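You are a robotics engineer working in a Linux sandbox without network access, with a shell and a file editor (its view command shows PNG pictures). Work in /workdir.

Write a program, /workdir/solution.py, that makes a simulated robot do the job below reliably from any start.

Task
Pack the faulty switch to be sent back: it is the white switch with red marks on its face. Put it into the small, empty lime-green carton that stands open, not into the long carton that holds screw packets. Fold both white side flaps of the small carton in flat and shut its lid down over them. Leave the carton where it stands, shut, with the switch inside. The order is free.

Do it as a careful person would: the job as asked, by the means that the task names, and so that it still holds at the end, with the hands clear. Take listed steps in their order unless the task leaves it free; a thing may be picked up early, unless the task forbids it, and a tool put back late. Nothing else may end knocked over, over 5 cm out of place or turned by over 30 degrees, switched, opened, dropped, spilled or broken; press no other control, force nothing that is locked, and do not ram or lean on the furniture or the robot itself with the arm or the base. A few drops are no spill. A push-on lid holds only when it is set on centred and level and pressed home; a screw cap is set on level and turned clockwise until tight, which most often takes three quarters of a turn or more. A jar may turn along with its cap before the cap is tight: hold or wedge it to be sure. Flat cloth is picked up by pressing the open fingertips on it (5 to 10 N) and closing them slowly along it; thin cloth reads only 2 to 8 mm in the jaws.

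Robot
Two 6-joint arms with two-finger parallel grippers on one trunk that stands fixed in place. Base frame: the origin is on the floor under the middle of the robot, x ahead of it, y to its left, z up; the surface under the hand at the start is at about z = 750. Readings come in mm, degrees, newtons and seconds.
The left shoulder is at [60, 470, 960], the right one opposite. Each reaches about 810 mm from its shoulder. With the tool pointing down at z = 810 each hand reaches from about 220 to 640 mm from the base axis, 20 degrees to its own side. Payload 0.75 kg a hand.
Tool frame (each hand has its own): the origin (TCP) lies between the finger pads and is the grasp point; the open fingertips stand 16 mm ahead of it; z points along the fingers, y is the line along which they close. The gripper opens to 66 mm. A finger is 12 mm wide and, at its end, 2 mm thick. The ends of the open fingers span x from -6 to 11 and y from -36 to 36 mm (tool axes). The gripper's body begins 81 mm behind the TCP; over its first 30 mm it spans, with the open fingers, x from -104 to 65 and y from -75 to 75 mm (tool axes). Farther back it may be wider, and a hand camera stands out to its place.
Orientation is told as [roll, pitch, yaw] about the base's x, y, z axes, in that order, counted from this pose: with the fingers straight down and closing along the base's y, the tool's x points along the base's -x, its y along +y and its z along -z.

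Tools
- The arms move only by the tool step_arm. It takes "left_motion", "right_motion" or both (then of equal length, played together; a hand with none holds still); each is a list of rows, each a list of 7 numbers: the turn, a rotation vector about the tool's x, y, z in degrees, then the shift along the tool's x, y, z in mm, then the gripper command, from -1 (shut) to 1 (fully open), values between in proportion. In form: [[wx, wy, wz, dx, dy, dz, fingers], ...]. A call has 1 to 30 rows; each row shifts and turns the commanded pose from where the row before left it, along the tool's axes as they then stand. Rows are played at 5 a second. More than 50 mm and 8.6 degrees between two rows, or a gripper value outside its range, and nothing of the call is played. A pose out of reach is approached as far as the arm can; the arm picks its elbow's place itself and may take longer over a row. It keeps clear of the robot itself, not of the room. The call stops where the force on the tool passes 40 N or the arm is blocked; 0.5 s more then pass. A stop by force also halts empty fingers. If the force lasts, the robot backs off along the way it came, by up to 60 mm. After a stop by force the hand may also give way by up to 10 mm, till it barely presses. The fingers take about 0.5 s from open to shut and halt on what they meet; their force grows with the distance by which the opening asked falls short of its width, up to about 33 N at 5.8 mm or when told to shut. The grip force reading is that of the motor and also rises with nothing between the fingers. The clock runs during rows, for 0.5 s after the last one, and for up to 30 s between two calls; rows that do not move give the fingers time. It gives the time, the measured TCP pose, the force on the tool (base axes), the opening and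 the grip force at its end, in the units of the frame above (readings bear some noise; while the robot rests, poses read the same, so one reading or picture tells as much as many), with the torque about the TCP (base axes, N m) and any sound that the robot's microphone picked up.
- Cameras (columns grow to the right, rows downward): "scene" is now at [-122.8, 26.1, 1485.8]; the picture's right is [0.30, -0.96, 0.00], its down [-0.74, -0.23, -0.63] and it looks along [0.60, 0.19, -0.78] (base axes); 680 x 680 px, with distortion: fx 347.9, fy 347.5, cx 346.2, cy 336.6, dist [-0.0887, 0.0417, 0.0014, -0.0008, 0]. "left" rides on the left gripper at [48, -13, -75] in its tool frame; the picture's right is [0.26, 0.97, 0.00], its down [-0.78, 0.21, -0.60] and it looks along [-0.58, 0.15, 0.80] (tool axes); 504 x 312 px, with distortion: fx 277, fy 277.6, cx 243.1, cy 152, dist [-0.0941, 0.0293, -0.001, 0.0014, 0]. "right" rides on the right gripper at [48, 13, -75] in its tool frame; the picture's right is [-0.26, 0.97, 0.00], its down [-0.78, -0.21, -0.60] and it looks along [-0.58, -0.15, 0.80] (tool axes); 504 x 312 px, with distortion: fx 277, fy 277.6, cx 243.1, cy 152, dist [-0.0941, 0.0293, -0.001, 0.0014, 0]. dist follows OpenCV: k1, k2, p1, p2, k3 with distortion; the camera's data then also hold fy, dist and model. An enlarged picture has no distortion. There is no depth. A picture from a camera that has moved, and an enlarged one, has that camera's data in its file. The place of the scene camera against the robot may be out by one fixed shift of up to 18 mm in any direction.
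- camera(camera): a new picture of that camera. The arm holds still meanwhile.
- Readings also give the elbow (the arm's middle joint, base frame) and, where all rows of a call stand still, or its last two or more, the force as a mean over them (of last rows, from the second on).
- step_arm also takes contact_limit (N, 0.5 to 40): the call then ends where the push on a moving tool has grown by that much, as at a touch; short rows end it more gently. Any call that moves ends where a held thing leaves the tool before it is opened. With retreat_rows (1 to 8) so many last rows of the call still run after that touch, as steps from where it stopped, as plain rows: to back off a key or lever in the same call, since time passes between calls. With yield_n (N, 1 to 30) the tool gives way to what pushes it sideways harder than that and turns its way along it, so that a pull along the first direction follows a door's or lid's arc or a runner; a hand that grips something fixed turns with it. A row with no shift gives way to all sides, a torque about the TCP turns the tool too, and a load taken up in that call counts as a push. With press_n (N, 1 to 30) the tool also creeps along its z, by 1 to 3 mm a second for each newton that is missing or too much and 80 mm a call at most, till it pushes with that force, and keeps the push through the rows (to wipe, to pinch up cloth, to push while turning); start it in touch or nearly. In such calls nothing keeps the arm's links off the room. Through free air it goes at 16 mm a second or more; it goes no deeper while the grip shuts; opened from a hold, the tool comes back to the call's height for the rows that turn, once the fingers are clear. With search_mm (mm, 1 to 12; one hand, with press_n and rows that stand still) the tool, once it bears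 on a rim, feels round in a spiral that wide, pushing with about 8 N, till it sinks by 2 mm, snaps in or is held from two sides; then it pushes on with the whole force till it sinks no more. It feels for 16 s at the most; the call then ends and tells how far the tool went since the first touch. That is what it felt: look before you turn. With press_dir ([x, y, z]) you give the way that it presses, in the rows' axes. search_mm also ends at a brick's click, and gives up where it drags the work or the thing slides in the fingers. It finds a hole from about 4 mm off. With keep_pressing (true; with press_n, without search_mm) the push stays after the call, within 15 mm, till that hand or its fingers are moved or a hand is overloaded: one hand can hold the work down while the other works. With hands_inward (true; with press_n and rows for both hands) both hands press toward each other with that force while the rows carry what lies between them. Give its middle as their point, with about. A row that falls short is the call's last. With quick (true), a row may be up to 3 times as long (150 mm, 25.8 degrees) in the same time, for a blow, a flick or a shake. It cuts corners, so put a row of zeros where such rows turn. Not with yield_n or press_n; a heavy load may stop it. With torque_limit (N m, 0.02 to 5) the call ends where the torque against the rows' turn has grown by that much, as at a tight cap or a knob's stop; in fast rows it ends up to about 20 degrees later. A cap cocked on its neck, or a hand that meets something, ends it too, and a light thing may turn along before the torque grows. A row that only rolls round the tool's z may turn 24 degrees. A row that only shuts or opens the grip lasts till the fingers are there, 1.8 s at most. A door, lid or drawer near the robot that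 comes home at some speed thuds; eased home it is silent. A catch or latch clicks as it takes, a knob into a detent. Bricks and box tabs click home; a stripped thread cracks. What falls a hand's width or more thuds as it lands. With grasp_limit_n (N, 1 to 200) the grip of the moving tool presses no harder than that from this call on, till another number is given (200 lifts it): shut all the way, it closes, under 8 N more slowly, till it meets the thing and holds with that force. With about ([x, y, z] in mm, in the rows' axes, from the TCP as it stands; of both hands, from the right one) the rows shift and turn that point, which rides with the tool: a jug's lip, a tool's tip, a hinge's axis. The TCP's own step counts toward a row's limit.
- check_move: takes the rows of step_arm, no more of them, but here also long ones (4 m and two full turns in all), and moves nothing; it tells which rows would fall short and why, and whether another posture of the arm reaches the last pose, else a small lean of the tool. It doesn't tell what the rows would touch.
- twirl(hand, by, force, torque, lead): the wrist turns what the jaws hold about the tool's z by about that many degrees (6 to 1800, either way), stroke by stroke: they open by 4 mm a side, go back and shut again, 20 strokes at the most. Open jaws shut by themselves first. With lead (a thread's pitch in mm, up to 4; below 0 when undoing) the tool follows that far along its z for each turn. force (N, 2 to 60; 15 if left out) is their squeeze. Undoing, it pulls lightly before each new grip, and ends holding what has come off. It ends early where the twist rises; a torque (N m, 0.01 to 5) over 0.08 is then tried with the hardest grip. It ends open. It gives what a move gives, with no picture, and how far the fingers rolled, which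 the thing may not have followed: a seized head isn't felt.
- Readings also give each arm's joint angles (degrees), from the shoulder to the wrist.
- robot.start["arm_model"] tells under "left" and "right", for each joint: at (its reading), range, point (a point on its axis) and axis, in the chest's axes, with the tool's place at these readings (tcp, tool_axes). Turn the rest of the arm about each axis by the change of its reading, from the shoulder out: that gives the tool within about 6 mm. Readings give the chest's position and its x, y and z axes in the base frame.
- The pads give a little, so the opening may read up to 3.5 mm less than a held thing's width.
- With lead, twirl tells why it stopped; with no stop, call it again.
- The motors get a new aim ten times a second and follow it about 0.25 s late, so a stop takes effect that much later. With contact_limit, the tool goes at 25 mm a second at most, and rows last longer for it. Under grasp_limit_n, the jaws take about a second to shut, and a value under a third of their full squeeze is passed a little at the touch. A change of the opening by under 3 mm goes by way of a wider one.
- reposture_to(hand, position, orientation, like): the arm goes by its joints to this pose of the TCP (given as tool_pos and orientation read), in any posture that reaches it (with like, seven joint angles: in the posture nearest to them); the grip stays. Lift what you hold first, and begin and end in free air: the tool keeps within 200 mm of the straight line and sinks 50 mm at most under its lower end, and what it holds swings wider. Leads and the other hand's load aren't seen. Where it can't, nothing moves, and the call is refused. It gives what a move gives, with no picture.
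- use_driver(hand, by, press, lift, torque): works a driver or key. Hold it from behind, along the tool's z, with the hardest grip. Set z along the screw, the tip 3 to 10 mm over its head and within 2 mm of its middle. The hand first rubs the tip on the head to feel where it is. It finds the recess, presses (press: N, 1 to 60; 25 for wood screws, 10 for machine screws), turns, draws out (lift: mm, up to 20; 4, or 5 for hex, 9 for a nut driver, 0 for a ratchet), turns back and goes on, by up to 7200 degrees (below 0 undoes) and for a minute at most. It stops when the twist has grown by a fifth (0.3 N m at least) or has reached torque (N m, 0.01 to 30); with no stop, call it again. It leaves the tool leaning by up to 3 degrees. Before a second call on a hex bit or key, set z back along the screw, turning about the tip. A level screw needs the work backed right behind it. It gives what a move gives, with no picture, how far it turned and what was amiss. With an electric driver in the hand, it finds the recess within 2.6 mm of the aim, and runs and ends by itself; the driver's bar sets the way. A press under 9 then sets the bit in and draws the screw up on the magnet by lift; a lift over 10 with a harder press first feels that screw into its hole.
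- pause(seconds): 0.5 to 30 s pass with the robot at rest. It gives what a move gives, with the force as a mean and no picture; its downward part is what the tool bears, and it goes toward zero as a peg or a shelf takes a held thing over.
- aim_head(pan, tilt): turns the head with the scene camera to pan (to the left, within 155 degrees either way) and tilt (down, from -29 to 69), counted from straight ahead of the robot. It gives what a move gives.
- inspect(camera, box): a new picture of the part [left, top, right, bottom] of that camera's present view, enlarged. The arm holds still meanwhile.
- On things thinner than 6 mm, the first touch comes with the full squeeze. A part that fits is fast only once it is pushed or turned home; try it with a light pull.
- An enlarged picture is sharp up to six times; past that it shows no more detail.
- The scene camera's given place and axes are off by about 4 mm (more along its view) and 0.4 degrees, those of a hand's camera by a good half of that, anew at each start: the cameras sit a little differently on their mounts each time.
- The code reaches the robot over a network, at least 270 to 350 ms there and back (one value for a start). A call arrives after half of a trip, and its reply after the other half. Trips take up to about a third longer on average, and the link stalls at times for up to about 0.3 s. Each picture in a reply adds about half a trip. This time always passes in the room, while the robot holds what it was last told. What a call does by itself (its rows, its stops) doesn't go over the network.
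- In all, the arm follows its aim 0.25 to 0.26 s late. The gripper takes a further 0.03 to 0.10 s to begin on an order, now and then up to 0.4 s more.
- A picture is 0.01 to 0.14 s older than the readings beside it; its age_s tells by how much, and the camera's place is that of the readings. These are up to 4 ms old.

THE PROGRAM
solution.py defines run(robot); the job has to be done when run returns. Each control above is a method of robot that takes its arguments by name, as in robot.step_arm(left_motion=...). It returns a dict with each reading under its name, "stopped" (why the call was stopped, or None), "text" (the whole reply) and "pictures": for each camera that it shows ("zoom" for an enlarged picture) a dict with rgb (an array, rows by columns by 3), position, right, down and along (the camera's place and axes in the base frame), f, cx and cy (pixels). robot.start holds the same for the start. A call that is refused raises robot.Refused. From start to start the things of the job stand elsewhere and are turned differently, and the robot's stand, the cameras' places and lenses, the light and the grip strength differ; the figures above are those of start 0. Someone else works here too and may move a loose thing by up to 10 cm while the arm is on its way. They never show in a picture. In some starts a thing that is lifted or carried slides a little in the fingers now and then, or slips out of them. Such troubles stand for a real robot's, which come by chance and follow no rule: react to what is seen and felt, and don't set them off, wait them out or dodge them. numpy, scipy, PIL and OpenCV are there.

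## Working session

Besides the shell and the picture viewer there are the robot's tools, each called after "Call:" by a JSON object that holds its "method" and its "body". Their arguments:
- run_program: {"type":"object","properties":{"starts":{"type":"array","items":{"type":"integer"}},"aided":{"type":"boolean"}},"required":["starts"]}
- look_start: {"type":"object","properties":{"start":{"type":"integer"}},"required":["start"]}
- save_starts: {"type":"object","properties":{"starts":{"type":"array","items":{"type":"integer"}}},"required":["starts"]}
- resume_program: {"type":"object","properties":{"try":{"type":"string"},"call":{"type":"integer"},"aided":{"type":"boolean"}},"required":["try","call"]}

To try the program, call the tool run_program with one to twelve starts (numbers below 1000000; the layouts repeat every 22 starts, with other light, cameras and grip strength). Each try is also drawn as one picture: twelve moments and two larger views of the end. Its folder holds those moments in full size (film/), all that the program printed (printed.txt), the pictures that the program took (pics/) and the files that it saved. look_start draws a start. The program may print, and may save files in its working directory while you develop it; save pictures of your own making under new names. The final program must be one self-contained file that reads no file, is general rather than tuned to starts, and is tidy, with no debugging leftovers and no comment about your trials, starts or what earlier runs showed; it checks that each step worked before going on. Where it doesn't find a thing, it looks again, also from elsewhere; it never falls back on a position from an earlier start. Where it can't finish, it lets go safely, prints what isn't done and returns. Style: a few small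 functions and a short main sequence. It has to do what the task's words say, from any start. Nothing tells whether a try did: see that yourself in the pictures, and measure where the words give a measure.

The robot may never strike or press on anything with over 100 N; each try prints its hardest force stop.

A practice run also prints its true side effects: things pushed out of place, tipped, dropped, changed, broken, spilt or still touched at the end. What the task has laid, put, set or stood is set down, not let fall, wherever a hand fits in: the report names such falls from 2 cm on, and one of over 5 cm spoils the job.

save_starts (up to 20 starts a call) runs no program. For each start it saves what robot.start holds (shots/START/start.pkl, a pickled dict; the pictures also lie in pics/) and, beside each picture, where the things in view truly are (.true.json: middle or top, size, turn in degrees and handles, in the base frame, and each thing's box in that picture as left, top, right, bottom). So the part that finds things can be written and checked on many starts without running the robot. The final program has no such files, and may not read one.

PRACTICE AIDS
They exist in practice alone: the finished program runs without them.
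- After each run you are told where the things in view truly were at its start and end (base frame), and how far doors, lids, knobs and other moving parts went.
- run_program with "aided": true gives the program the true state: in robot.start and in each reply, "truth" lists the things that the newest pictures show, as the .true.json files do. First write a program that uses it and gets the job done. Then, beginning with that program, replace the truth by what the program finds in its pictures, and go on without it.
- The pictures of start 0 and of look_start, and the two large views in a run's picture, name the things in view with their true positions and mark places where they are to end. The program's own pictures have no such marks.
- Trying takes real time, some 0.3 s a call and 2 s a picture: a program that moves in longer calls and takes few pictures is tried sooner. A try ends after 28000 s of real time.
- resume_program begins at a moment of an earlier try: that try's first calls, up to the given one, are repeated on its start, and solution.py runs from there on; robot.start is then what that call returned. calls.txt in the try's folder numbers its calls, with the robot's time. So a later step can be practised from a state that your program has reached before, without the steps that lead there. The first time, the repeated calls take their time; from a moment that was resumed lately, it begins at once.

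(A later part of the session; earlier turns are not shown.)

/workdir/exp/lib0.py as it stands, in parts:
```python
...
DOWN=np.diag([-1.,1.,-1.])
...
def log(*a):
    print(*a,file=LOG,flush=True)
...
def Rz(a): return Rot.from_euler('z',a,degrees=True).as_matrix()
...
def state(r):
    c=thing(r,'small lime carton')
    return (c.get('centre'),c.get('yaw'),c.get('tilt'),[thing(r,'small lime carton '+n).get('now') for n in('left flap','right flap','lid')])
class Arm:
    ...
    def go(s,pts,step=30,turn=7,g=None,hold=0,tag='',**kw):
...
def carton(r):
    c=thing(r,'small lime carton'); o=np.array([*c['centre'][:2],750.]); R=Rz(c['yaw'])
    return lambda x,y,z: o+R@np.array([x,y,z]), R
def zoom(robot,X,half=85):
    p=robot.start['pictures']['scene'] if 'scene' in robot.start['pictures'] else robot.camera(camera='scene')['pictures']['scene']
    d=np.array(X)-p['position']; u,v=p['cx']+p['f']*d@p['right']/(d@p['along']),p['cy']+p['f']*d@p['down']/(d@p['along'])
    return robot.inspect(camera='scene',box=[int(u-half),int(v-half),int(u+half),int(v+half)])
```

Call:
{"method": "run_program", "body": {"starts": [1], "aided": true}}

```text
start 1: the program ran to its end; ended at 31 s after 20 calls; force stops 0; side effects: none; picture: runs/004_start1/film.png
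truly, at the start (base frame, mm): red-crossed returned switch middle [438.0, -184.0, 758.0], turned -64.0 degrees; small lime carton middle [375.0, 59.0, 782.0], turned -76.0 degrees; small lime carton left flap middle [353.0, 177.0, 838.0], turned to 130.0 degrees (shut 0.0, open 175.0); small lime carton right flap middle [410.0, -56.0, 838.0], turned to 130.0 degrees (shut 0.0, open 175.0); small lime carton lid middle [478.0, 84.0, 870.0], turned to 130.2 degrees (shut 0.0, open 170.0); piano switch rocker middle [438.0, -184.0, 769.0], turned to 0.0 degrees (shut 0.0, open 10.0); clear wrapper middle [534.0, -125.0, 754.0], its own corners [[563.0, -182.0, 752.0], [580.0, -83.0, 752.0], [510.0, -67.0, 755.0], [485.0, -163.0, 752.0]], 98% lying open; green card scrap middle [510.0, -16.0, 753.0], its own corners [[481.0, 0.0, 753.0], [516.0, -48.0, 753.0], [539.0, -32.0, 752.0], [504.0, 16.0, 754.0]], 100% lying open; blue bottle cap middle [345.0, 389.0, 758.0], turned -90.0 degrees; clear wrapper middle [554.0, 167.0, 755.0], its own corners [[495.0, 186.0, 753.0], [565.0, 104.0, 753.0], [614.0, 150.0, 755.0], [546.0, 228.0, 757.0]], 98% lying open; clear wrapper middle [549.0, 264.0, 756.0], its own corners [[491.0, 238.0, 756.0], [597.0, 223.0, 753.0], [607.0, 289.0, 760.0], [502.0, 307.0, 753.0]], 100% lying open; piano switch rocker middle [667.0, -146.0, 771.0], turned to 0.0 degrees (shut 0.0, open 10.0); wrapped screw packet middle [616.0, -276.0, 757.0], its own corners [[634.0, -291.0, 757.0], [625.0, -254.0, 756.0], [597.0, -261.0, 757.0], [607.0, -298.0, 757.0]], 100% lying open; wrapped screw packet middle [649.0, -195.0, 757.0], its own corners [[643.0, -172.0, 756.0], [628.0, -208.0, 756.0], [655.0, -219.0, 757.0], [668.0, -183.0, 757.0]], 100% lying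 open; clear switch sleeve middle [660.0, -164.0, 761.0], its own corners [[660.0, -102.0, 762.0], [620.0, -215.0, 759.0], [658.0, -229.0, 759.0], [700.0, -116.0, 762.0]], 84% lying open; wrapped piano switch middle [667.0, -146.0, 761.0], turned -110.0 degrees
truly, at the end (base frame, mm): red-crossed returned switch middle [438.0, -184.0, 758.0], turned -64.0 degrees; small lime carton middle [387.0, 27.0, 782.0], turned -75.0 degrees; small lime carton left flap middle [376.0, 93.0, 816.0], turned to 4.3 degrees (shut 0.0, open 175.0); small lime carton right flap middle [425.0, -87.0, 838.0], turned to 130.1 degrees (shut 0.0, open 175.0); small lime carton lid middle [490.0, 55.0, 870.0], turned to 130.4 degrees (shut 0.0, open 170.0); green card scrap middle [510.0, -16.0, 753.0], its own corners [[481.0, 0.0, 753.0], [516.0, -48.0, 753.0], [539.0, -32.0, 752.0], [504.0, 16.0, 754.0]], 100% lying open; clear wrapper middle [554.0, 167.0, 755.0], its own corners [[495.0, 186.0, 753.0], [565.0, 104.0, 753.0], [614.0, 150.0, 755.0], [546.0, 228.0, 757.0]], 98% lying open; piano switch rocker middle [438.0, -184.0, 769.0], turned to 0.0 degrees (shut 0.0, open 10.0); clear wrapper middle [549.0, 264.0, 756.0], its own corners [[491.0, 238.0, 756.0], [597.0, 223.0, 753.0], [607.0, 289.0, 760.0], [502.0, 307.0, 753.0]], 100% lying open; blue bottle cap middle [345.0, 389.0, 758.0], turned -90.0 degrees; clear wrapper middle [534.0, -125.0, 754.0], its own corners [[563.0, -182.0, 752.0], [580.0, -83.0, 752.0], [510.0, -67.0, 755.0], [485.0, -163.0, 752.0]], 98% lying open; piano switch rocker middle [659.0, -16.0, 771.0], turned to 0.0 degrees (shut 0.0, open 10.0); clear wrapper middle [672.0, 168.0, 756.0], its own corners [[660.0, 110.0, 766.0], [734.0, 168.0, 759.0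], [682.0, 227.0, 753.0], [612.0, 170.0, 752.0]], 100% lying open; wrapped piano switch middle [659.0, -16.0, 761.0], turned -35.0 degrees; clear wrapper middle [660.0, 258.0, 756.0], its own corners [[646.0, 198.0, 755.0], [718.0, 253.0, 756.0], [672.0, 316.0, 767.0], [603.0, 268.0, 754.0]], 98% lying open; clear wrapper middle [583.0, 361.0, 757.0], its own corners [[528.0, 375.0, 755.0], [583.0, 305.0, 755.0], [638.0, 345.0, 762.0], [585.0, 415.0, 758.0]], 100% lying open
truly, parts that move: small lime carton left flap turns from 0 (shut) to 175 (open) degrees: 130 at the start, 4.3 to 130.6 on the way, 4.3 at the end; small lime carton right flap turns from 0 (shut) to 175 (open) degrees: 130 at the start, 130 to 130.1 on the way, 130.1 at the end; small lime carton lid turns from 0 (shut) to 170 (open) degrees: 130.2 at the start, 130.2 to 130.4 on the way, 130.4 at the end; piano switch rocker turns from 0 (shut) to 10 (open) degrees: 0 at the start, 0 to 0 on the way, 0 at the end; piano switch rocker turns from 0 (shut) to 10 (open) degrees: 0 at the start, 0 to 0 on the way, 0 at the end; piano switch rocker turns from 0 (shut) to 10 (open) degrees: 0 at the start, 0 to 0 on the way, 0 at the end
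```

```bash
cd /workdir; d=$(ls -d runs/* | tail -1); ls $d; cat $d/log.txt | head -22
```

```text
calls.txt
film
film.png
log.txt
pics
printed.txt
solution.py
over left t 1.6 cmd [329.  243.4 980. ] err [-0.1 -3.2 -3.8] [ 0.6  0.8 -0.5] F [11.0, -9.8, 3.0] gap 0.0 None ([375.0, 59.0, 782.0], -76.0, 0, [130.0, 130.0, 130.2]) []
 left t 2.9 cmd [329.  243.4 980. ] err [ 0.4 -2.3 -4.5] [ 0.6  0.9 -0.3] F [9.8, -9.8, 3.0] gap 0.0 None ([375.0, 59.0, 782.0], -76.0, 0, [130.0, 130.0, 130.2]) []
 left t 4.1 cmd [329.  243.4 980. ] err [ 0.3 -2.1 -4.6] [ 0.6  0.9 -0.3] F [8.5, -8.4, 2.3] gap 0.0 None ([375.0, 59.0, 782.0], -76.0, 0, [130.0, 130.0, 130.2]) []
down left t 6.0 cmd [336.3 214.2 856. ] err [ 1.9 -0.8  8. ] [-0.4 -0.3 -0.2] F [3.5, -2.2, 6.0] gap 0.0 None ([375.0, 59.0, 782.0], -76.0, 0, [130.0, 130.0, 130.2]) []
 left t 7.3 cmd [336.3 214.2 856. ] err [ 1.7 -0.6  6.7] [-0.4 -0.3 -0.2] F [2.0, -1.5, 7.0] gap 0.0 None ([375.0, 59.0, 782.0], -76.0, 0, [130.0, 130.0, 130.2]) []
-140 90 left t 8.8 cmd [341.1 194.8 856. ] err [-0.   1.6  3.3] [-0.1 -0.  -0.1] F [-10.9, 10.0, 1.3] gap 0.0 None ([379.0, 47.0, 782.0], -76.0, 0, [130.6, 130.0, 130.2]) []
-120 95 left t 10.2 cmd [346.  175.4 861. ] err [-0.7  1.5  3.7] [-0.1 -0.  -0.1] F [-10.6, 12.0, -1.0] gap 0.0 None ([383.0, 35.0, 782.0], -75.0, 0, [123.3, 130.0, 130.3]) []
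-100 100 left t 11.7 cmd [350.8 156.  866. ] err [-0.8  1.3  3.5] [-0.1  0.1  0. ] F [-11.8, 11.7, -0.3] gap 0.0 None ([386.0, 27.0, 782.0], -75.0, 0, [111.7, 130.1, 130.3]) []
-80 100 left t 12.9 cmd [355.6 136.6 866. ] err [-0.8  1.4  3.2] [-0.1  0.1 -0.1] F [-10.6, 14.1, -0.6] gap 0.0 None ([386.0, 27.0, 782.0], -75.0, 0, [92.6, 130.1, 130.3]) []
-65 95 left t 14.2 cmd [359.3 122.1 861. ] err [-0.1  1.7  3.1] [-0.   0.1  0. ] F [-10.5, 14.7, -0.9] gap 0.0 None ([386.0, 27.0, 782.0], -75.0, 0, [78.5, 130.1, 130.3]) []
-55 85 left t 15.5 cmd [361.7 112.4 851. ] err [-0.5  1.9  3.5] [ 0.2  0.4 -0.1] F [-10.3, 12.9, 2.3] gap 0.0 None ([387.0, 27.0, 782.0], -75.0, 0, [67.6, 130.1, 130.4]) []
-50 75 left t 16.7 cmd [362.9 107.5 841. ] err [-0.8  1.5  3.6] [ 0.2  0.4 -0. ] F [-10.5, 14.5, 1.8] gap 0.0 None ([387.0, 27.0, 782.0], -75.0, 0, [47.2, 130.1, 130.4]) []
-50 65 left t 17.7 cmd [362.9 107.5 831. ] err [ 1.1 -1.2  5.6] [-0.1  0.1  0. ] F [-2.5, 3.1, 4.5] gap 0.0 None ([387.0, 27.0, 782.0], -75.0, 0, [24.0, 130.1, 130.4]) []
-50 58 left t 18.7 cmd [362.9 107.5 824. ] err [ 2.4 -2.8  7.3] [-0.5 -0.2 -0. ] F [2.7, -3.0, 5.4] gap 0.0 None ([387.0, 27.0, 782.0], -75.0, 0, [7.3, 130.1, 130.4]) []
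up left t 21.4 cmd [362.9 107.5 950. ] err [ -1.8   1.1 -15.5] [ 1.6  1.4 -0. ] F [-0.5, 1.0, -9.3] gap 0.0 None ([387.0, 27.0, 782.0], -75.0, 0, [4.3, 130.1, 130.4]) []
([387.0, 27.0, 782.0], -75.0, 0, [4.3, 130.1, 130.4])
([387.0, 27.0, 782.0], -75.0, 0, [4.3, 130.1, 130.4])
([387.0, 27.0, 782.0], -75.0, 0, [4.3, 130.1, 130.4])
time: 21.4
left_tool_pos: [361.1, 108.6, 934.5]
left_orientation: [1.9, 1.0, 14.0]
left_ft_force: [-0.5, 1.0, -9.3]
```

```bash
cd /workdir; cat >> exp/lib0.py <<'E'
SH={'left':np.array([60,470,960.]),'right':np.array([60,-470,960.])}
def leanR(h,tip,roll=0,reach=575,lean=None):
    d=np.array(tip)-SH[h]; az=np.degrees(np.arctan2(d[1],d[0]))
    for th in (np.arange(0,60,1.) if lean is None else [lean]):
        R=Rz(az)@Rot.from_euler('y',-th,degrees=True).as_matrix()@Rz(roll)@DOWN
        if np.linalg.norm(d-216*R[:,2])<=reach: break
    return R,th
def T(h,tip,roll=0,lean=None):
    R,th=leanR(h,tip,roll,lean=lean)
    return (np.array(tip)-16*R[:,2],R)
E
cat > exp/e2.py <<'E'
def run(robot):
    A={h:Arm(robot,h) for h in SH}
    for h,s in(('left',-1),('right',1)):
        W,C=carton(robot.pause(seconds=0.5))
        L=A[h]
        L.go([T(h,W(s*170,0,200))],g=-1,tag='over')
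        L.go([T(h,W(s*170,0,75))],tag='down')
        zoom(robot,W(s*170,0,130),60)
        for x,z in [(155,85),(142,100),(128,112),(110,120),(90,120),(70,110),(55,92),(48,72),(48,55)]:
            L.go([T(h,W(s*x,0,z))],step=8,tag=f'{x} {z}')
        L.go([T(h,W(s*48,0,220))],step=20,tag='up')
        L.go([T(h,SH[h]+[250,-np.sign(SH[h][1])*100,100])],step=40,tag='away')
    h='left';L=A[h]
    W,C=carton(robot.pause(seconds=0.5))
    L.go([T(h,W(0,175,230))],tag='over')
    L.go([T(h,W(0,175,115))],tag='down')
    log(leanR(h,W(0,175,115))[1])
    for y,z in [(158,125),(140,145),(118,162),(95,170),(70,174),(40,170),(10,160),(-15,140),(-30,120),(-38,100),(-42,85),(-44,75),(-44,65),(-44,58),(-44,50)]:
        L.go([T(h,W(0,y,z))],step=8,tag=f'{y} {z}')
    zoom(robot,W(0,0,80))
    L.go([T(h,W(0,-44,200))],step=20,tag='up')
    log(state(robot.pause(seconds=2)))
    zoom(robot,W(0,0,80))
E
cat exp/lib0.py exp/e2.py > solution.py
```

```text
(no output)
```

Call:
{"method": "run_program", "body": {"starts": [1], "aided": true}}

```text
start 1: the program ran to its end; ended at 84 s after 52 calls; force stops 1, the hardest at 40 N; side effects: empty carton was pushed out of place; picture: runs/005_start1/film.png
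truly, at the start (base frame, mm): red-crossed returned switch middle [438.0, -184.0, 758.0], turned -64.0 degrees; small lime carton middle [375.0, 59.0, 782.0], turned -76.0 degrees; small lime carton left flap middle [353.0, 177.0, 838.0], turned to 130.0 degrees (shut 0.0, open 175.0); small lime carton right flap middle [410.0, -56.0, 838.0], turned to 130.0 degrees (shut 0.0, open 175.0); small lime carton lid middle [478.0, 84.0, 870.0], turned to 130.2 degrees (shut 0.0, open 170.0); piano switch rocker middle [438.0, -184.0, 769.0], turned to 0.0 degrees (shut 0.0, open 10.0); clear wrapper middle [534.0, -125.0, 754.0], its own corners [[563.0, -182.0, 752.0], [580.0, -83.0, 752.0], [510.0, -67.0, 755.0], [485.0, -163.0, 752.0]], 98% lying open; green card scrap middle [510.0, -16.0, 753.0], its own corners [[481.0, 0.0, 753.0], [516.0, -48.0, 753.0], [539.0, -32.0, 752.0], [504.0, 16.0, 754.0]], 100% lying open; blue bottle cap middle [345.0, 389.0, 758.0], turned -90.0 degrees; clear wrapper middle [554.0, 167.0, 755.0], its own corners [[495.0, 186.0, 753.0], [565.0, 104.0, 753.0], [614.0, 150.0, 755.0], [546.0, 228.0, 757.0]], 98% lying open; clear wrapper middle [549.0, 264.0, 756.0], its own corners [[491.0, 238.0, 756.0], [597.0, 223.0, 753.0], [607.0, 289.0, 760.0], [502.0, 307.0, 753.0]], 100% lying open; piano switch rocker middle [667.0, -146.0, 771.0], turned to 0.0 degrees (shut 0.0, open 10.0); wrapped screw packet middle [616.0, -276.0, 757.0], its own corners [[634.0, -291.0, 757.0], [625.0, -254.0, 756.0], [597.0, -261.0, 757.0], [607.0, -298.0, 757.0]], 100% lying open; wrapped screw packet middle [649.0, -195.0, 757.0], its own corners [[643.0, -172.0, 756.0], [628.0, -208.0, 756.0], [655.0, -219.0, 757.0], [668.0, -183.0, 757.0]], 100% lying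 open; clear switch sleeve middle [660.0, -164.0, 761.0], its own corners [[660.0, -102.0, 762.0], [620.0, -215.0, 759.0], [658.0, -229.0, 759.0], [700.0, -116.0, 762.0]], 84% lying open; wrapped piano switch middle [667.0, -146.0, 761.0], turned -110.0 degrees
truly, at the end (base frame, mm): red-crossed returned switch middle [438.0, -184.0, 758.0], turned -64.0 degrees; small lime carton middle [265.0, 20.0, 782.0], turned -71.0 degrees; small lime carton left flap middle [250.0, 85.0, 813.0], turned to -0.0 degrees (shut 0.0, open 175.0); small lime carton right flap middle [293.0, -41.0, 813.0], turned to -0.0 degrees (shut 0.0, open 175.0); small lime carton lid middle [348.0, 48.0, 881.0], turned to 111.9 degrees (shut 0.0, open 170.0); green card scrap middle [510.0, -16.0, 753.0], its own corners [[481.0, 0.0, 753.0], [516.0, -48.0, 753.0], [539.0, -32.0, 752.0], [504.0, 16.0, 754.0]], 100% lying open; clear wrapper middle [554.0, 167.0, 755.0], its own corners [[495.0, 186.0, 753.0], [565.0, 104.0, 753.0], [614.0, 150.0, 755.0], [546.0, 228.0, 757.0]], 98% lying open; clear wrapper middle [598.0, 61.0, 755.0], its own corners [[552.0, 36.0, 752.0], [626.0, 18.0, 764.0], [645.0, 82.0, 752.0], [567.0, 105.0, 754.0]], 95% lying open; piano switch rocker middle [438.0, -184.0, 769.0], turned to 0.0 degrees (shut 0.0, open 10.0); clear wrapper middle [534.0, -125.0, 754.0], its own corners [[563.0, -182.0, 752.0], [580.0, -83.0, 752.0], [510.0, -67.0, 755.0], [485.0, -163.0, 752.0]], 98% lying open; clear wrapper middle [549.0, 264.0, 756.0], its own corners [[491.0, 238.0, 756.0], [597.0, 223.0, 753.0], [607.0, 289.0, 760.0], [502.0, 307.0, 753.0]], 100% lying open; blanking plate middle [454.0, -526.0, 768.0], turned 180.0 degrees; spare phone middle [314.0, -568.0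, 755.0], turned -82.0 degrees; piano switch rocker middle [659.0, -16.0, 771.0], turned to 0.0 degrees (shut 0.0, open 10.0); wrapped piano switch middle [659.0, -16.0, 761.0], turned -35.0 degrees; blanking plate middle [518.0, -515.0, 782.0], turned -97.0 degrees
truly, parts that move: small lime carton left flap turns from 0 (shut) to 175 (open) degrees: 130 at the start, -0 to 130 on the way, -0 at the end; small lime carton right flap turns from 0 (shut) to 175 (open) degrees: 130 at the start, -0 to 130.1 on the way, -0 at the end; small lime carton lid turns from 0 (shut) to 170 (open) degrees: 130.2 at the start, 111.9 to 140.5 on the way, 111.9 at the end; piano switch rocker turns from 0 (shut) to 10 (open) degrees: 0 at the start, 0 to 0 on the way, 0 at the end; piano switch rocker turns from 0 (shut) to 10 (open) degrees: 0 at the start, 0 to 0 on the way, 0 at the end; piano switch rocker turns from 0 (shut) to 10 (open) degrees: 0 at the start, 0 to 0 on the way, 0 at the end; piano switch rocker turns from 0 (shut) to 10 (open) degrees: 0 at the start, 0 to 0 on the way, 0 at the end
```

```bash
cd /workdir; d=$(ls -d runs/* | tail -1); cat $d/log.txt | sed 's/cmd \[[^]]*\]//'; cat > mont.py <<'E'
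import sys
from PIL import Image
out,cols,w=sys.argv[1],int(sys.argv[2]),int(sys.argv[3]); fs=sys.argv[4:]
ims=[Image.open(f).convert('RGB') for f in fs]; ims=[i.resize((w,int(i.size[1]*w/i.size[0])),Image.LANCZOS) for i in ims]
h=max(i.size[1] for i in ims); rows=(len(ims)+cols-1)//cols
W=Image.new('RGB',(cols*w,rows*h))
for k,i in enumerate(ims): W.paste(i,((k%cols)*w,(k//cols)*h))
W.save(out)
E
python3 mont.py pics/a.png 4 480 $d/pics/*zoom.png
```

```text
over left t 3.4  err [-0.7 -2.2  1.9] [-0.1 -0.1 -0.1] F [6.4, -6.4, 3.7] gap 0.0 None ([375.0, 59.0, 782.0], -76.0, 0, [130.0, 130.0, 130.2]) []
down left t 5.2  err [ 2.9 -3.2  9.7] [-0.7 -0.7 -0.1] F [2.7, -1.9, 6.1] gap 0.0 None ([375.0, 59.0, 782.0], -76.0, 0, [130.0, 130.0, 130.2]) []
155 85 left t 7.1  err [-0.9  0.4  3.2] [-0.3 -0.3  0.2] F [-11.3, 10.4, 0.1] gap 0.0 None ([375.0, 58.0, 782.0], -76.0, 0, [125.5, 130.0, 130.2]) []
142 100 left t 8.5  err [-1.3  1.2  1.6] [-0.2 -0.2  0.2] F [-10.5, 11.1, 0.2] gap 0.0 None ([375.0, 58.0, 782.0], -76.0, 0, [119.0, 130.0, 130.2]) []
128 112 left t 10.0  err [-1.6  1.5  2.8] [-0.2 -0.2  0.2] F [-10.3, 11.5, -0.1] gap 0.0 None ([375.0, 58.0, 782.0], -76.0, 0, [110.5, 130.1, 130.2]) []
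110 120 left t 11.5  err [-0.5  1.4  2.6] [-0.1 -0.1  0.2] F [-11.6, 12.2, -1.4] gap 0.0 None ([376.0, 58.0, 782.0], -76.0, 0, [96.8, 130.1, 130.3]) []
90 120 left t 12.9  err [-0.7  1.6  3. ] [-0.2 -0.2  0.2] F [-11.4, 12.7, -1.6] gap 0.0 None ([376.0, 58.0, 782.0], -76.0, 0, [80.7, 130.1, 130.3]) []
70 110 left t 14.4  err [-1.   1.7  3.2] [-0.  -0.1  0.2] F [-10.8, 14.8, -1.2] gap 0.0 None ([376.0, 58.0, 782.0], -76.0, 0, [60.4, 130.1, 130.3]) []
55 92 left t 15.9  err [-0.9  3.5  3.3] [0.2 0.1 0.2] F [-9.9, 13.9, 1.2] gap 0.0 None ([376.0, 58.0, 782.0], -76.0, 0, [38.0, 130.1, 130.3]) []
48 72 left t 17.4  err [-0.1  3.1  2.6] [0.3 0.1 0.1] F [-11.5, 12.6, 1.5] gap 0.0 None ([376.0, 58.0, 782.0], -76.0, 0, [13.8, 130.1, 130.4]) []
48 55 left t 18.9  err [ 2.2 -0.5  7.6] [-0.2 -0.3  0. ] F [-2.3, 3.3, 6.9] gap 0.0 None ([376.0, 57.0, 782.0], -76.0, 0, [-0.0, 130.1, 130.4]) ['heard: thud']
up left t 21.5  err [ -0.1   1.9 -17.8] [1.8 1.3 0. ] F [-0.2, 0.6, -9.1] gap 0.0 None ([375.0, 58.0, 782.0], -76.0, 0, [-0.0, 130.1, 130.4]) []
away left t 23.9  err [ 3.9 -3.7 -3.5] [-0.3  0.3 -0.4] F [12.4, -5.6, 5.0] gap 0.0 None ([375.0, 58.0, 782.0], -76.0, 0, [-0.0, 130.1, 130.4]) []
over right t 27.6  err [-3.1 -2.4  3.8] [-0.1  0.1 -0.4] F [-16.3, -15.1, -5.6] gap 0.0 None ([375.0, 58.0, 782.0], -76.0, 0, [-0.0, 130.1, 130.4]) []
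down right t 29.5  err [ 1.   1.3 10.4] [ 0.5 -0.5  0. ] F [3.2, 3.9, 4.9] gap 0.0 None ([375.0, 58.0, 782.0], -76.0, 0, [-0.0, 130.1, 130.4]) []
155 85 right t 31.5  err [ 0.4 -1.7  3.3] [ 0.1 -0.1 -0.2] F [-16.1, -17.6, -0.7] gap 0.0 None ([375.0, 58.0, 782.0], -76.0, 0, [-0.0, 130.1, 130.4]) []
142 100 right t 33.0  err [ 0.7 -1.4  2.7] [ 0.3 -0.3 -0.2] F [-15.7, -17.7, -1.4] gap 0.0 None ([375.0, 58.0, 782.0], -76.0, 0, [-0.0, 126.0, 130.4]) []
128 112 right t 34.5  err [ 0.5 -0.9  2.7] [ 0.3 -0.3 -0.2] F [-16.1, -18.4, -2.9] gap 0.0 None ([375.0, 58.0, 782.0], -76.0, 0, [-0.0, 114.8, 130.4]) []
110 120 right t 35.9  err [ 0.3 -1.8  3.2] [ 0.1 -0.2 -0.2] F [-16.9, -21.6, -3.1] gap 0.0 None ([375.0, 58.0, 782.0], -76.0, 0, [-0.0, 101.6, 130.4]) []
90 120 right t 37.4  err [ 1.2 -1.3  3.2] [ 0.2 -0.3 -0.2] F [-17.0, -24.1, -3.9] gap 0.0 None ([375.0, 58.0, 782.0], -76.0, 0, [-0.0, 84.2, 130.5]) []
70 110 right t 38.8  err [ 0.3 -2.3  3. ] [-0.2  0.  -0.2] F [-15.8, -22.5, -1.5] gap 0.0 None ([375.0, 58.0, 782.0], -76.0, 0, [-0.0, 65.7, 130.5]) []
55 92 right t 40.2  err [-0.4 -2.   2.5] [-0.6  0.3 -0. ] F [-15.9, -24.2, 0.2] gap 0.0 None ([375.0, 58.0, 782.0], -76.0, 0, [-0.0, 39.4, 130.5]) []
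48 72 right t 41.7  err [2.9 1.9 8.6] [ 0.5 -0.5 -0.2] F [5.3, 6.8, 6.0] gap 0.0 None ([375.0, 58.0, 782.0], -76.0, 0, [-0.0, 19.6, 130.5]) []
48 55 right t 43.1  err [ 1.1 -0.3  9.2] [ 0.4 -0.4 -0.2] F [-10.1, -16.0, 5.6] gap 0.0 None ([375.0, 58.0, 782.0], -76.0, 0, [-0.0, -0.0, 130.6]) ['heard: thud']
up right t 45.8  err [  1.1  -0.1 -21.2] [-2.1  1.2 -0.2] F [-2.4, -3.1, -9.9] gap 0.0 None ([375.0, 58.0, 782.0], -76.0, 0, [-0.0, -0.0, 130.6]) []
away right t 48.6  err [ 2.6  3.2 -2.3] [0.7 0.1 0.1] F [11.8, 5.2, 5.4] gap 0.0 None ([375.0, 58.0, 782.0], -76.0, 0, [-0.0, -0.0, 130.6]) []
over left t 53.5  err [-1.9  2.   0.8] [-0.3  0.2  0.4] F [-21.5, 17.3, -7.1] gap 0.0 None ([375.0, 58.0, 782.0], -76.0, 0, [-0.0, -0.0, 130.6]) []
down left t 55.2  err [-1.4  1.8  2.7] [-0.2  0.3  0.1] F [-21.2, 17.3, -1.3] gap 0.0 None ([370.0, 56.0, 782.0], -76.0, 0, [-0.0, -0.0, 133.8]) []
13.0
158 125 left t 56.8  err [-0.8  2.1 -8.4] [0.5 1.  0.2] F [-13.8, 12.5, -4.5] gap 0.0 None ([356.0, 50.0, 782.0], -75.0, 0, [-0.0, -0.0, 134.8]) []
140 145 left t 58.5  err [ -2.5   2.5 -24.3] [1.5 2.  0.1] F [0.6, 0.4, -8.6] gap 0.0 None ([342.0, 45.0, 782.0], -74.0, 0, [-0.0, -0.0, 134.8]) []
118 162 left t 60.3  err [ -0.3   1.1 -21.1] [1.6 1.8 0.1] F [-4.5, 4.0, -8.0] gap 0.0 None ([335.0, 42.0, 782.0], -74.0, 0, [-0.0, -0.0, 131.4]) []
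95 170 left t 62.0  err [  3.3   0.4 -18.5] [1.1 1.2 0.2] F [23.4, -21.6, 0.9] gap 0.0 None ([325.0, 39.0, 782.0], -74.0, 0, [-0.0, -0.0, 129.4]) []
70 174 left t 63.6  err [  2.1  -1.4 -17.5] [1.  1.  0.1] F [21.4, -21.4, 1.6] gap 0.0 None ([303.0, 32.0, 782.0], -73.0, 0, [-0.0, -0.0, 128.7]) []
40 170 left t 65.3  err [  2.8  -0.6 -15.8] [1.2 1.1 0.1] F [20.6, -21.6, -0.2] gap 0.0 None ([274.0, 22.0, 782.0], -72.0, 0, [-0.0, -0.0, 130.7]) []
10 160 left t 67.0  err [12.2  3.8  2.1] [-0.1 -1.   1. ] F [22.7, -18.3, 10.8] gap 0.0 None ([264.0, 20.0, 782.0], -71.0, 0, [-0.0, -0.0, 125.2]) []
-15 140 left t 68.8  err [25.6  6.4 28.6] [-2.3 -3.6  1.8] F [24.5, -11.6, 25.7] gap 0.0 None ([264.0, 19.0, 782.0], -71.0, 0, [-0.0, -0.0, 119.7]) []
-30 120 left t 70.2  err [40.4 11.7 50.1] [-2.6 -4.2  3.2] F [-11.1, 16.6, -4.9] gap 0.0 stopped in row 3 (left hand): the force on the tool passed its limit at 40 N (the readings are from after the stop); the commanded pose is now the measured one ([264.0, 19.0, 782.0], -72.0, 0, [-0.0, -0.0, 118.7]) []
-38 100 left t 71.7  err [56.2 11.9 62.9] [-3.9 -6.2  4.2] F [20.5, -15.3, 15.5] gap 0.0 None ([262.0, 18.0, 782.0], -73.0, 0, [-0.0, -0.0, 124.7]) []
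-42 85 left t 72.9  err [65.3 12.2 72.4] [-4.7 -7.6  4.3] F [23.1, -12.4, 19.5] gap 0.0 None ([260.0, 17.0, 782.0], -73.0, 0, [-0.0, -0.0, 128.9]) []
-44 75 left t 74.2  err [70.9 13.3 78.5] [-5.3 -8.5  4.4] F [26.1, -13.9, 22.0] gap 0.0 None ([260.0, 16.0, 782.0], -74.0, 0, [-0.0, -0.0, 131.8]) []
-44 65 left t 75.4  err [72.8 12.2 85.9] [-5.8 -8.9  4.4] F [20.8, -5.3, 23.5] gap 0.0 None ([259.0, 16.0, 782.0], -74.0, 0, [-0.0, -0.0, 133.5]) []
-44 58 left t 76.5  err [76.9 12.5 88.4] [-6.  -9.3  4.7] F [22.0, -6.2, 23.7] gap 0.0 None ([258.0, 15.0, 782.0], -74.0, 0, [-0.0, -0.0, 136.6]) []
-44 50 left t 77.6  err [81.5 12.9 90.4] [-6.3 -9.8  4.8] F [25.9, -7.4, 24.1] gap 0.0 None ([258.0, 15.0, 782.0], -75.0, 0, [-0.0, -0.0, 140.2]) []
up left t 80.7  err [36.1 13.8 31.3] [-1.1 -3.3  3.4] F [-0.7, 1.8, -9.3] gap 0.0 None ([265.0, 20.0, 782.0], -71.0, 0, [-0.0, -0.0, 111.9]) []
([265.0, 20.0, 782.0], -71.0, 0, [-0.0, -0.0, 111.9])
```

View /workdir/pics/a.png

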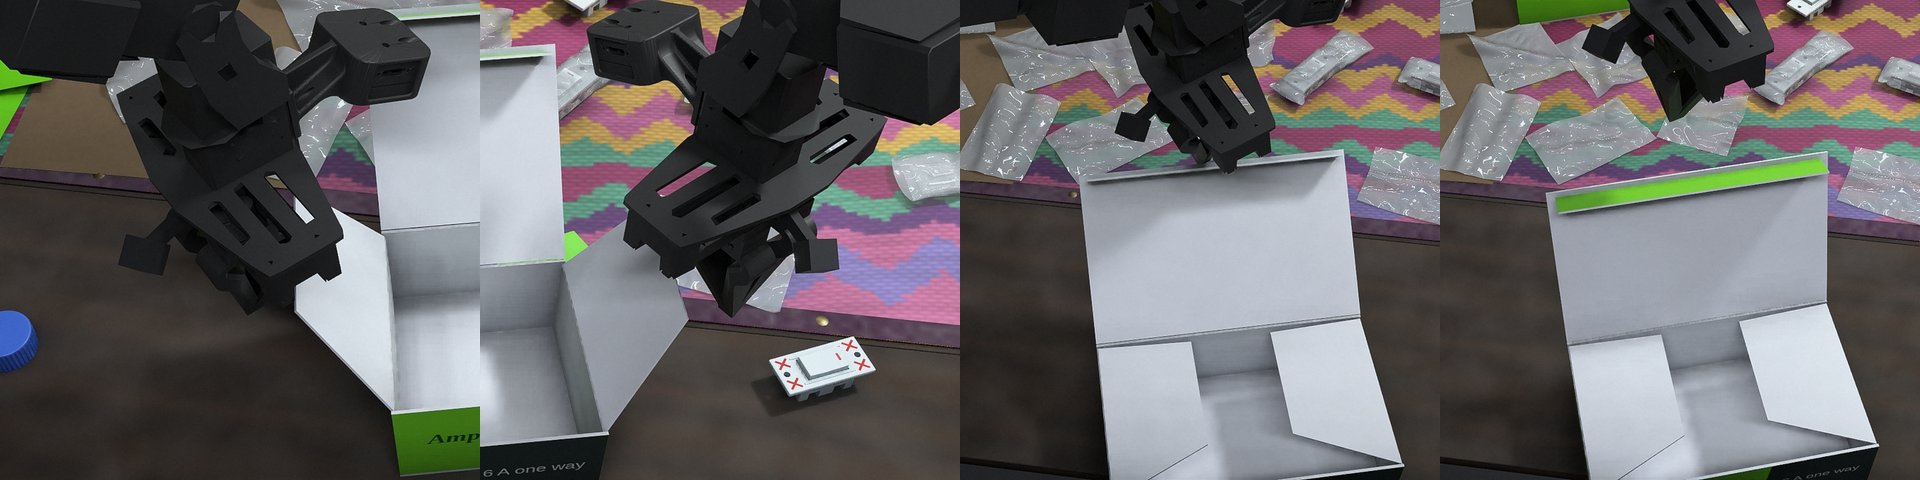

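```bash
cd /workdir; cat > exp/e3.py <<'E'
import pickle
def run(robot):
    A={h:Arm(robot,h) for h in SH}
    D=[]
    def rec(h,pic=False):
        L=A[h]
        r=robot.camera(camera=h) if pic else L.r
        D.append(dict(h=h,p=L.p.copy(),R=L.R.copy(),r={k:v for k,v in r.items()}))
    for h in SH:
        A[h].go([(SH[h]+[300,0,130],DOWN)],step=40)
    r=robot.camera(camera='scene'); W,C=carton(r)
    z=zoom(robot,W(0,0,80))
    rng=np.random.default_rng(1)
    for h in SH:
        L=A[h]
        c=W(0,0,0); u=c-SH[h]; u[2]=0; u/=np.linalg.norm(u); v=np.cross([0,0,1],u)
        for back,side,zz,lean,roll in [(150,0,260,0,0),(100,0,220,0,0),(50,0,260,5,0),(0,0,230,10,0),(120,80,240,0,-30),(120,-80,240,0,30),(200,0,220,20,0),(30,100,240,10,-70),(30,-100,240,10,70),(150,0,260,0,0)]:
            tip=c-u*back+v*side+[0,0,zz]
            lean=max(lean,leanR(h,tip)[1])
            L.go([T(h,tip,roll,lean)],g=1,hold=1); rec(h,True)
        tip=c-u*120+[0,0,250]
        L.go([T(h,tip,0,5)],hold=1);rec(h)
        for d in [[0,0,1]]*6+[[0,0,-1]]*6+[u]*5+[-u]*5+[v]*4+[-v]*4:
            tip=tip+10*np.array(d)
            L.go([T(h,tip,0,5)]);rec(h)
        L.go([(SH[h]+[300,0,130],DOWN)],step=40)
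    pickle.dump(dict(D=D,start=robot.start,scene=r,zoom=z),open('d.pkl','wb'))
E
cat exp/lib0.py exp/e3.py > solution.py
```

```text
(no output)
```

Call:
{"method": "run_program", "body": {"starts": [7,17], "aided": true}}

```text
start 7: the program ran to its end; ended at 139 s after 108 calls; force stops 0; side effects: none; picture: runs/006_start7/film.png
truly, at the start (base frame, mm): red-crossed returned switch middle [401.0, -210.0, 758.0], turned -37.0 degrees; small lime carton middle [331.0, -34.0, 782.0], turned 32.0 degrees; small lime carton left flap middle [225.0, -91.0, 838.0], turned to 130.0 degrees (shut 0.0, open 175.0); small lime carton right flap middle [430.0, 35.0, 838.0], turned to 130.0 degrees (shut 0.0, open 175.0); small lime carton lid middle [275.0, 57.0, 870.0], turned to 130.2 degrees (shut 0.0, open 170.0); blue bottle cap middle [345.0, 177.0, 758.0], turned -90.0 degrees; piano switch rocker middle [401.0, -210.0, 769.0], turned to 0.0 degrees (shut 0.0, open 10.0)
truly, at the end (base frame, mm): red-crossed returned switch middle [401.0, -210.0, 758.0], turned -37.0 degrees; small lime carton middle [331.0, -34.0, 782.0], turned 32.0 degrees; small lime carton left flap middle [225.0, -91.0, 838.0], turned to 130.0 degrees (shut 0.0, open 175.0); small lime carton right flap middle [430.0, 35.0, 838.0], turned to 130.0 degrees (shut 0.0, open 175.0); small lime carton lid middle [275.0, 57.0, 870.0], turned to 130.2 degrees (shut 0.0, open 170.0); blanking plate middle [454.0, -476.0, 768.0], turned 180.0 degrees; spare phone middle [314.0, -518.0, 755.0], turned -82.0 degrees; blanking plate middle [518.0, -465.0, 782.0], turned -97.0 degrees; earbud case lid middle [399.0, -618.0, 774.0], turned to -0.0 degrees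 (shut 0.0, open 100.0); blanking plate middle [503.0, -473.0, 766.0], turned 37.0 degrees; blanking plate middle [505.0, -500.0, 765.0], turned -180.0 degrees; green bottle cap middle [491.0, -538.0, 762.0], turned -90.0 degrees; earbud case middle [399.0, -617.0, 760.0], turned -42.0 degrees; fennel sachet middle [505.0, -539.0, 754.0], its own corners [[464.0, -504.0, 754.0], [464.0, -574.0, 754.0], [545.0, -574.0, 754.0], [545.0, -504.0, 754.0]], 100% lying open; blanking plate middle [542.0, -461.0, 764.0], turned -97.0 degrees; blanking plate middle [576.0, -489.0, 774.0], turned 152.0 degrees
truly, parts that move: small lime carton left flap turns from 0 (shut) to 175 (open) degrees: 130 at the start, 130 to 130 on the way, 130 at the end; small lime carton right flap turns from 0 (shut) to 175 (open) degrees: 130 at the start, 130 to 130 on the way, 130 at the end; small lime carton lid turns from 0 (shut) to 170 (open) degrees: 130.2 at the start, 130.2 to 130.2 on the way, 130.2 at the end; piano switch rocker turns from 0 (shut) to 10 (open) degrees: 0 at the start, 0 to 0 on the way, 0 at the end; earbud case lid turns from 0 (shut) to 100 (open) degrees: -0 at the start, -0 to -0 on the way, -0 at the end; piano switch rocker turns from 0 (shut) to 10 (open) degrees: 0 at the start, 0 to 0 on the way, 0 at the end; piano switch rocker turns from 0 (shut) to 10 (open) degrees: 0 at the start, 0 to 0 on the way, 0 at the end; piano switch rocker turns from 0 (shut) to 10 (open) degrees: 0 at the start, 0 to 0 on the way, 0 at the end

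start 17: the program ran to its end; ended at 133 s after 108 calls; force stops 0; side effects: none; picture: runs/006_start17/film.png
truly, at the start (base frame, mm): red-crossed returned switch middle [333.0, -470.0, 758.0], turned 74.0 degrees; small lime carton middle [308.0, -44.0, 782.0], turned -83.0 degrees; small lime carton left flap middle [301.0, 76.0, 838.0], turned to 130.0 degrees (shut 0.0, open 175.0); small lime carton right flap middle [329.0, -162.0, 838.0], turned to 130.0 degrees (shut 0.0, open 175.0); small lime carton lid middle [414.0, -31.0, 870.0], turned to 130.2 degrees (shut 0.0, open 170.0); blue bottle cap middle [295.0, 170.0, 758.0], turned -90.0 degrees; piano switch rocker middle [333.0, -470.0, 769.0], turned to 0.0 degrees (shut 0.0, open 10.0); clear wrapper middle [504.0, 166.0, 755.0], its own corners [[445.0, 186.0, 753.0], [515.0, 104.0, 753.0], [564.0, 150.0, 755.0], [496.0, 228.0, 757.0]], 98% lying open; clear wrapper middle [484.0, -125.0, 754.0], its own corners [[513.0, -182.0, 752.0], [530.0, -83.0, 752.0], [460.0, -67.0, 755.0], [435.0, -164.0, 752.0]], 98% lying open; wrapped screw packet middle [566.0, -276.0, 757.0], its own corners [[584.0, -292.0, 757.0], [575.0, -254.0, 756.0], [547.0, -261.0, 757.0], [557.0, -298.0, 757.0]], 100% lying open; piano switch rocker middle [579.0, -327.0, 771.0], turned to 0.0 degrees (shut 0.0, open 10.0); clear switch sleeve middle [574.0, -308.0, 761.0], its own corners [[610.0, -359.0, 762.0], [578.0, -244.0, 759.0], [539.0, -254.0, 759.0], [569.0, -370.0, 762.0]], 83% lying open; blanking plate middle [404.0, -526.0, 768.0], turned 180.0 degrees; blanking plate middle [468.0, -515.0, 782.0], turned -97.0 degrees; wrapped piano switch middle [579.0, -327.0, 761.0], turned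 105.0 degrees; clear wrapper middle [499.0, 264.0, 756.0], its own corners [[441.0, 238.0, 756.0], [547.0, 223.0, 753.0], [557.0, 289.0, 760.0], [452.0, 307.0, 753.0]], 100% lying open
truly, at the end (base frame, mm): red-crossed returned switch middle [333.0, -470.0, 758.0], turned 74.0 degrees; small lime carton middle [308.0, -44.0, 782.0], turned -83.0 degrees; small lime carton left flap middle [301.0, 76.0, 838.0], turned to 130.0 degrees (shut 0.0, open 175.0); small lime carton right flap middle [329.0, -162.0, 838.0], turned to 130.0 degrees (shut 0.0, open 175.0); small lime carton lid middle [414.0, -31.0, 870.0], turned to 130.2 degrees (shut 0.0, open 170.0); piano switch rocker middle [333.0, -470.0, 769.0], turned to 0.0 degrees (shut 0.0, open 10.0); blanking plate middle [404.0, -526.0, 768.0], turned 180.0 degrees; blanking plate middle [468.0, -515.0, 782.0], turned -97.0 degrees; blanking plate middle [453.0, -523.0, 766.0], turned 37.0 degrees; blanking plate middle [455.0, -550.0, 765.0], turned -180.0 degrees; blanking plate middle [492.0, -511.0, 764.0], turned -97.0 degrees; green bottle cap middle [441.0, -588.0, 762.0], turned -90.0 degrees; spare phone middle [264.0, -568.0, 755.0], turned -82.0 degrees; blanking plate middle [526.0, -539.0, 774.0], turned 152.0 degrees; fennel sachet middle [454.0, -589.0, 754.0], its own corners [[414.0, -554.0, 754.0], [414.0, -624.0, 754.0], [495.0, -624.0, 754.0], [495.0, -554.0, 754.0]], 100% lying open; earbud case lid middle [349.0, -668.0, 774.0], turned to -0.0 degrees (shut 0.0, open 100.0)
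truly, parts that move: small lime carton left flap turns from 0 (shut) to 175 (open) degrees: 130 at the start, 130 to 130 on the way, 130 at the end; small lime carton right flap turns from 0 (shut) to 175 (open) degrees: 130 at the start, 130 to 130 on the way, 130 at the end; small lime carton lid turns from 0 (shut) to 170 (open) degrees: 130.2 at the start, 130.2 to 130.2 on the way, 130.2 at the end; piano switch rocker turns from 0 (shut) to 10 (open) degrees: 0 at the start, 0 to 0 on the way, 0 at the end; piano switch rocker turns from 0 (shut) to 10 (open) degrees: 0 at the start, 0 to 0 on the way, 0 at the end; piano switch rocker turns from 0 (shut) to 10 (open) degrees: 0 at the start, 0 to 0 on the way, 0 at the end; piano switch rocker turns from 0 (shut) to 10 (open) degrees: 0 at the start, 0 to 0 on the way, 0 at the end; piano switch rocker turns from 0 (shut) to 10 (open) degrees: 0 at the start, 0 to 0 on the way, 0 at the end
```

```bash
cd /workdir; cat > an1.py <<'E'
import pickle,numpy as np
from scipy.spatial.transform import Rotation as Rot
np.set_printoptions(precision=1,suppress=True,linewidth=200)
DOWN=np.diag([-1.,1.,-1.])
def pose(r,h):
    return np.array(r[h+'_tool_pos'],float), Rot.from_euler('xyz',r[h+'_orientation'],degrees=True).as_matrix()@DOWN
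def fk(m,q,chest):
    R=np.eye(3);t=np.array(chest,float);ax=[];pt=[]
    for a,p,at,qq in zip(m['axis'],m['point'],m['at'],q):
        a=np.array(a);p=np.array(p)
        ax.append(R@a);pt.append(R@p+t)
        r=Rot.from_rotvec(a*(qq-at),degrees=True).as_matrix()
        t=t+R@(p-r@p);R=R@r
    P=R@m['tcp']+t
    J=np.array([[*np.cross(a,P-p)*np.pi/180,*a] for a,p in zip(ax,pt)]).T
    return P,R@np.array(m['tool_axes']).T,J
if __name__=='__main__':
  for s in (7,17):
    d=pickle.load(open(f'runs/006_start{s}/d.pkl','rb'))
    prev=None
    for i,e in enumerate(d['D']):
        h=e['h'];r=e['r'];m=d['start']['arm_model'][h];q=np.array(r[h+'_joint angles'])
        P,R,J=fk(m,q,r['chest position']);p,Rm=pose(r,h)
        err=np.r_[e['p']-p,Rot.from_matrix(e['R']@Rm.T).as_rotvec(degrees=True)]
        eq=np.linalg.pinv(J)@err
        k=[0,1,3,4,5,6]
        if prev is not None and (s==7 and h=='left' or (i%41<10)): print(s,h[0],i%41,'fkres',P-p,'dq',(q-prev)[k],'cmd-q',eq[k],'err',-err[:3])
        prev=q
E
python3 an1.py; python3 mont.py pics/a.png 4 480 $(ls runs/006_start7/pics/*_left.png | sed -n 2,9p) $(ls runs/006_start17/pics/*_right.png | sed -n 2,9p)
```

```text
Traceback (most recent call last):
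  File "/workdir/an1.py", line 22, in <module>
    h=e['h'];r=e['r'];m=d['start']['arm_model'][h];q=np.array(r[h+'_joint angles'])
                                                              ~^^^^^^^^^^^^^^^^^^^
KeyError: 'left_joint angles'
```

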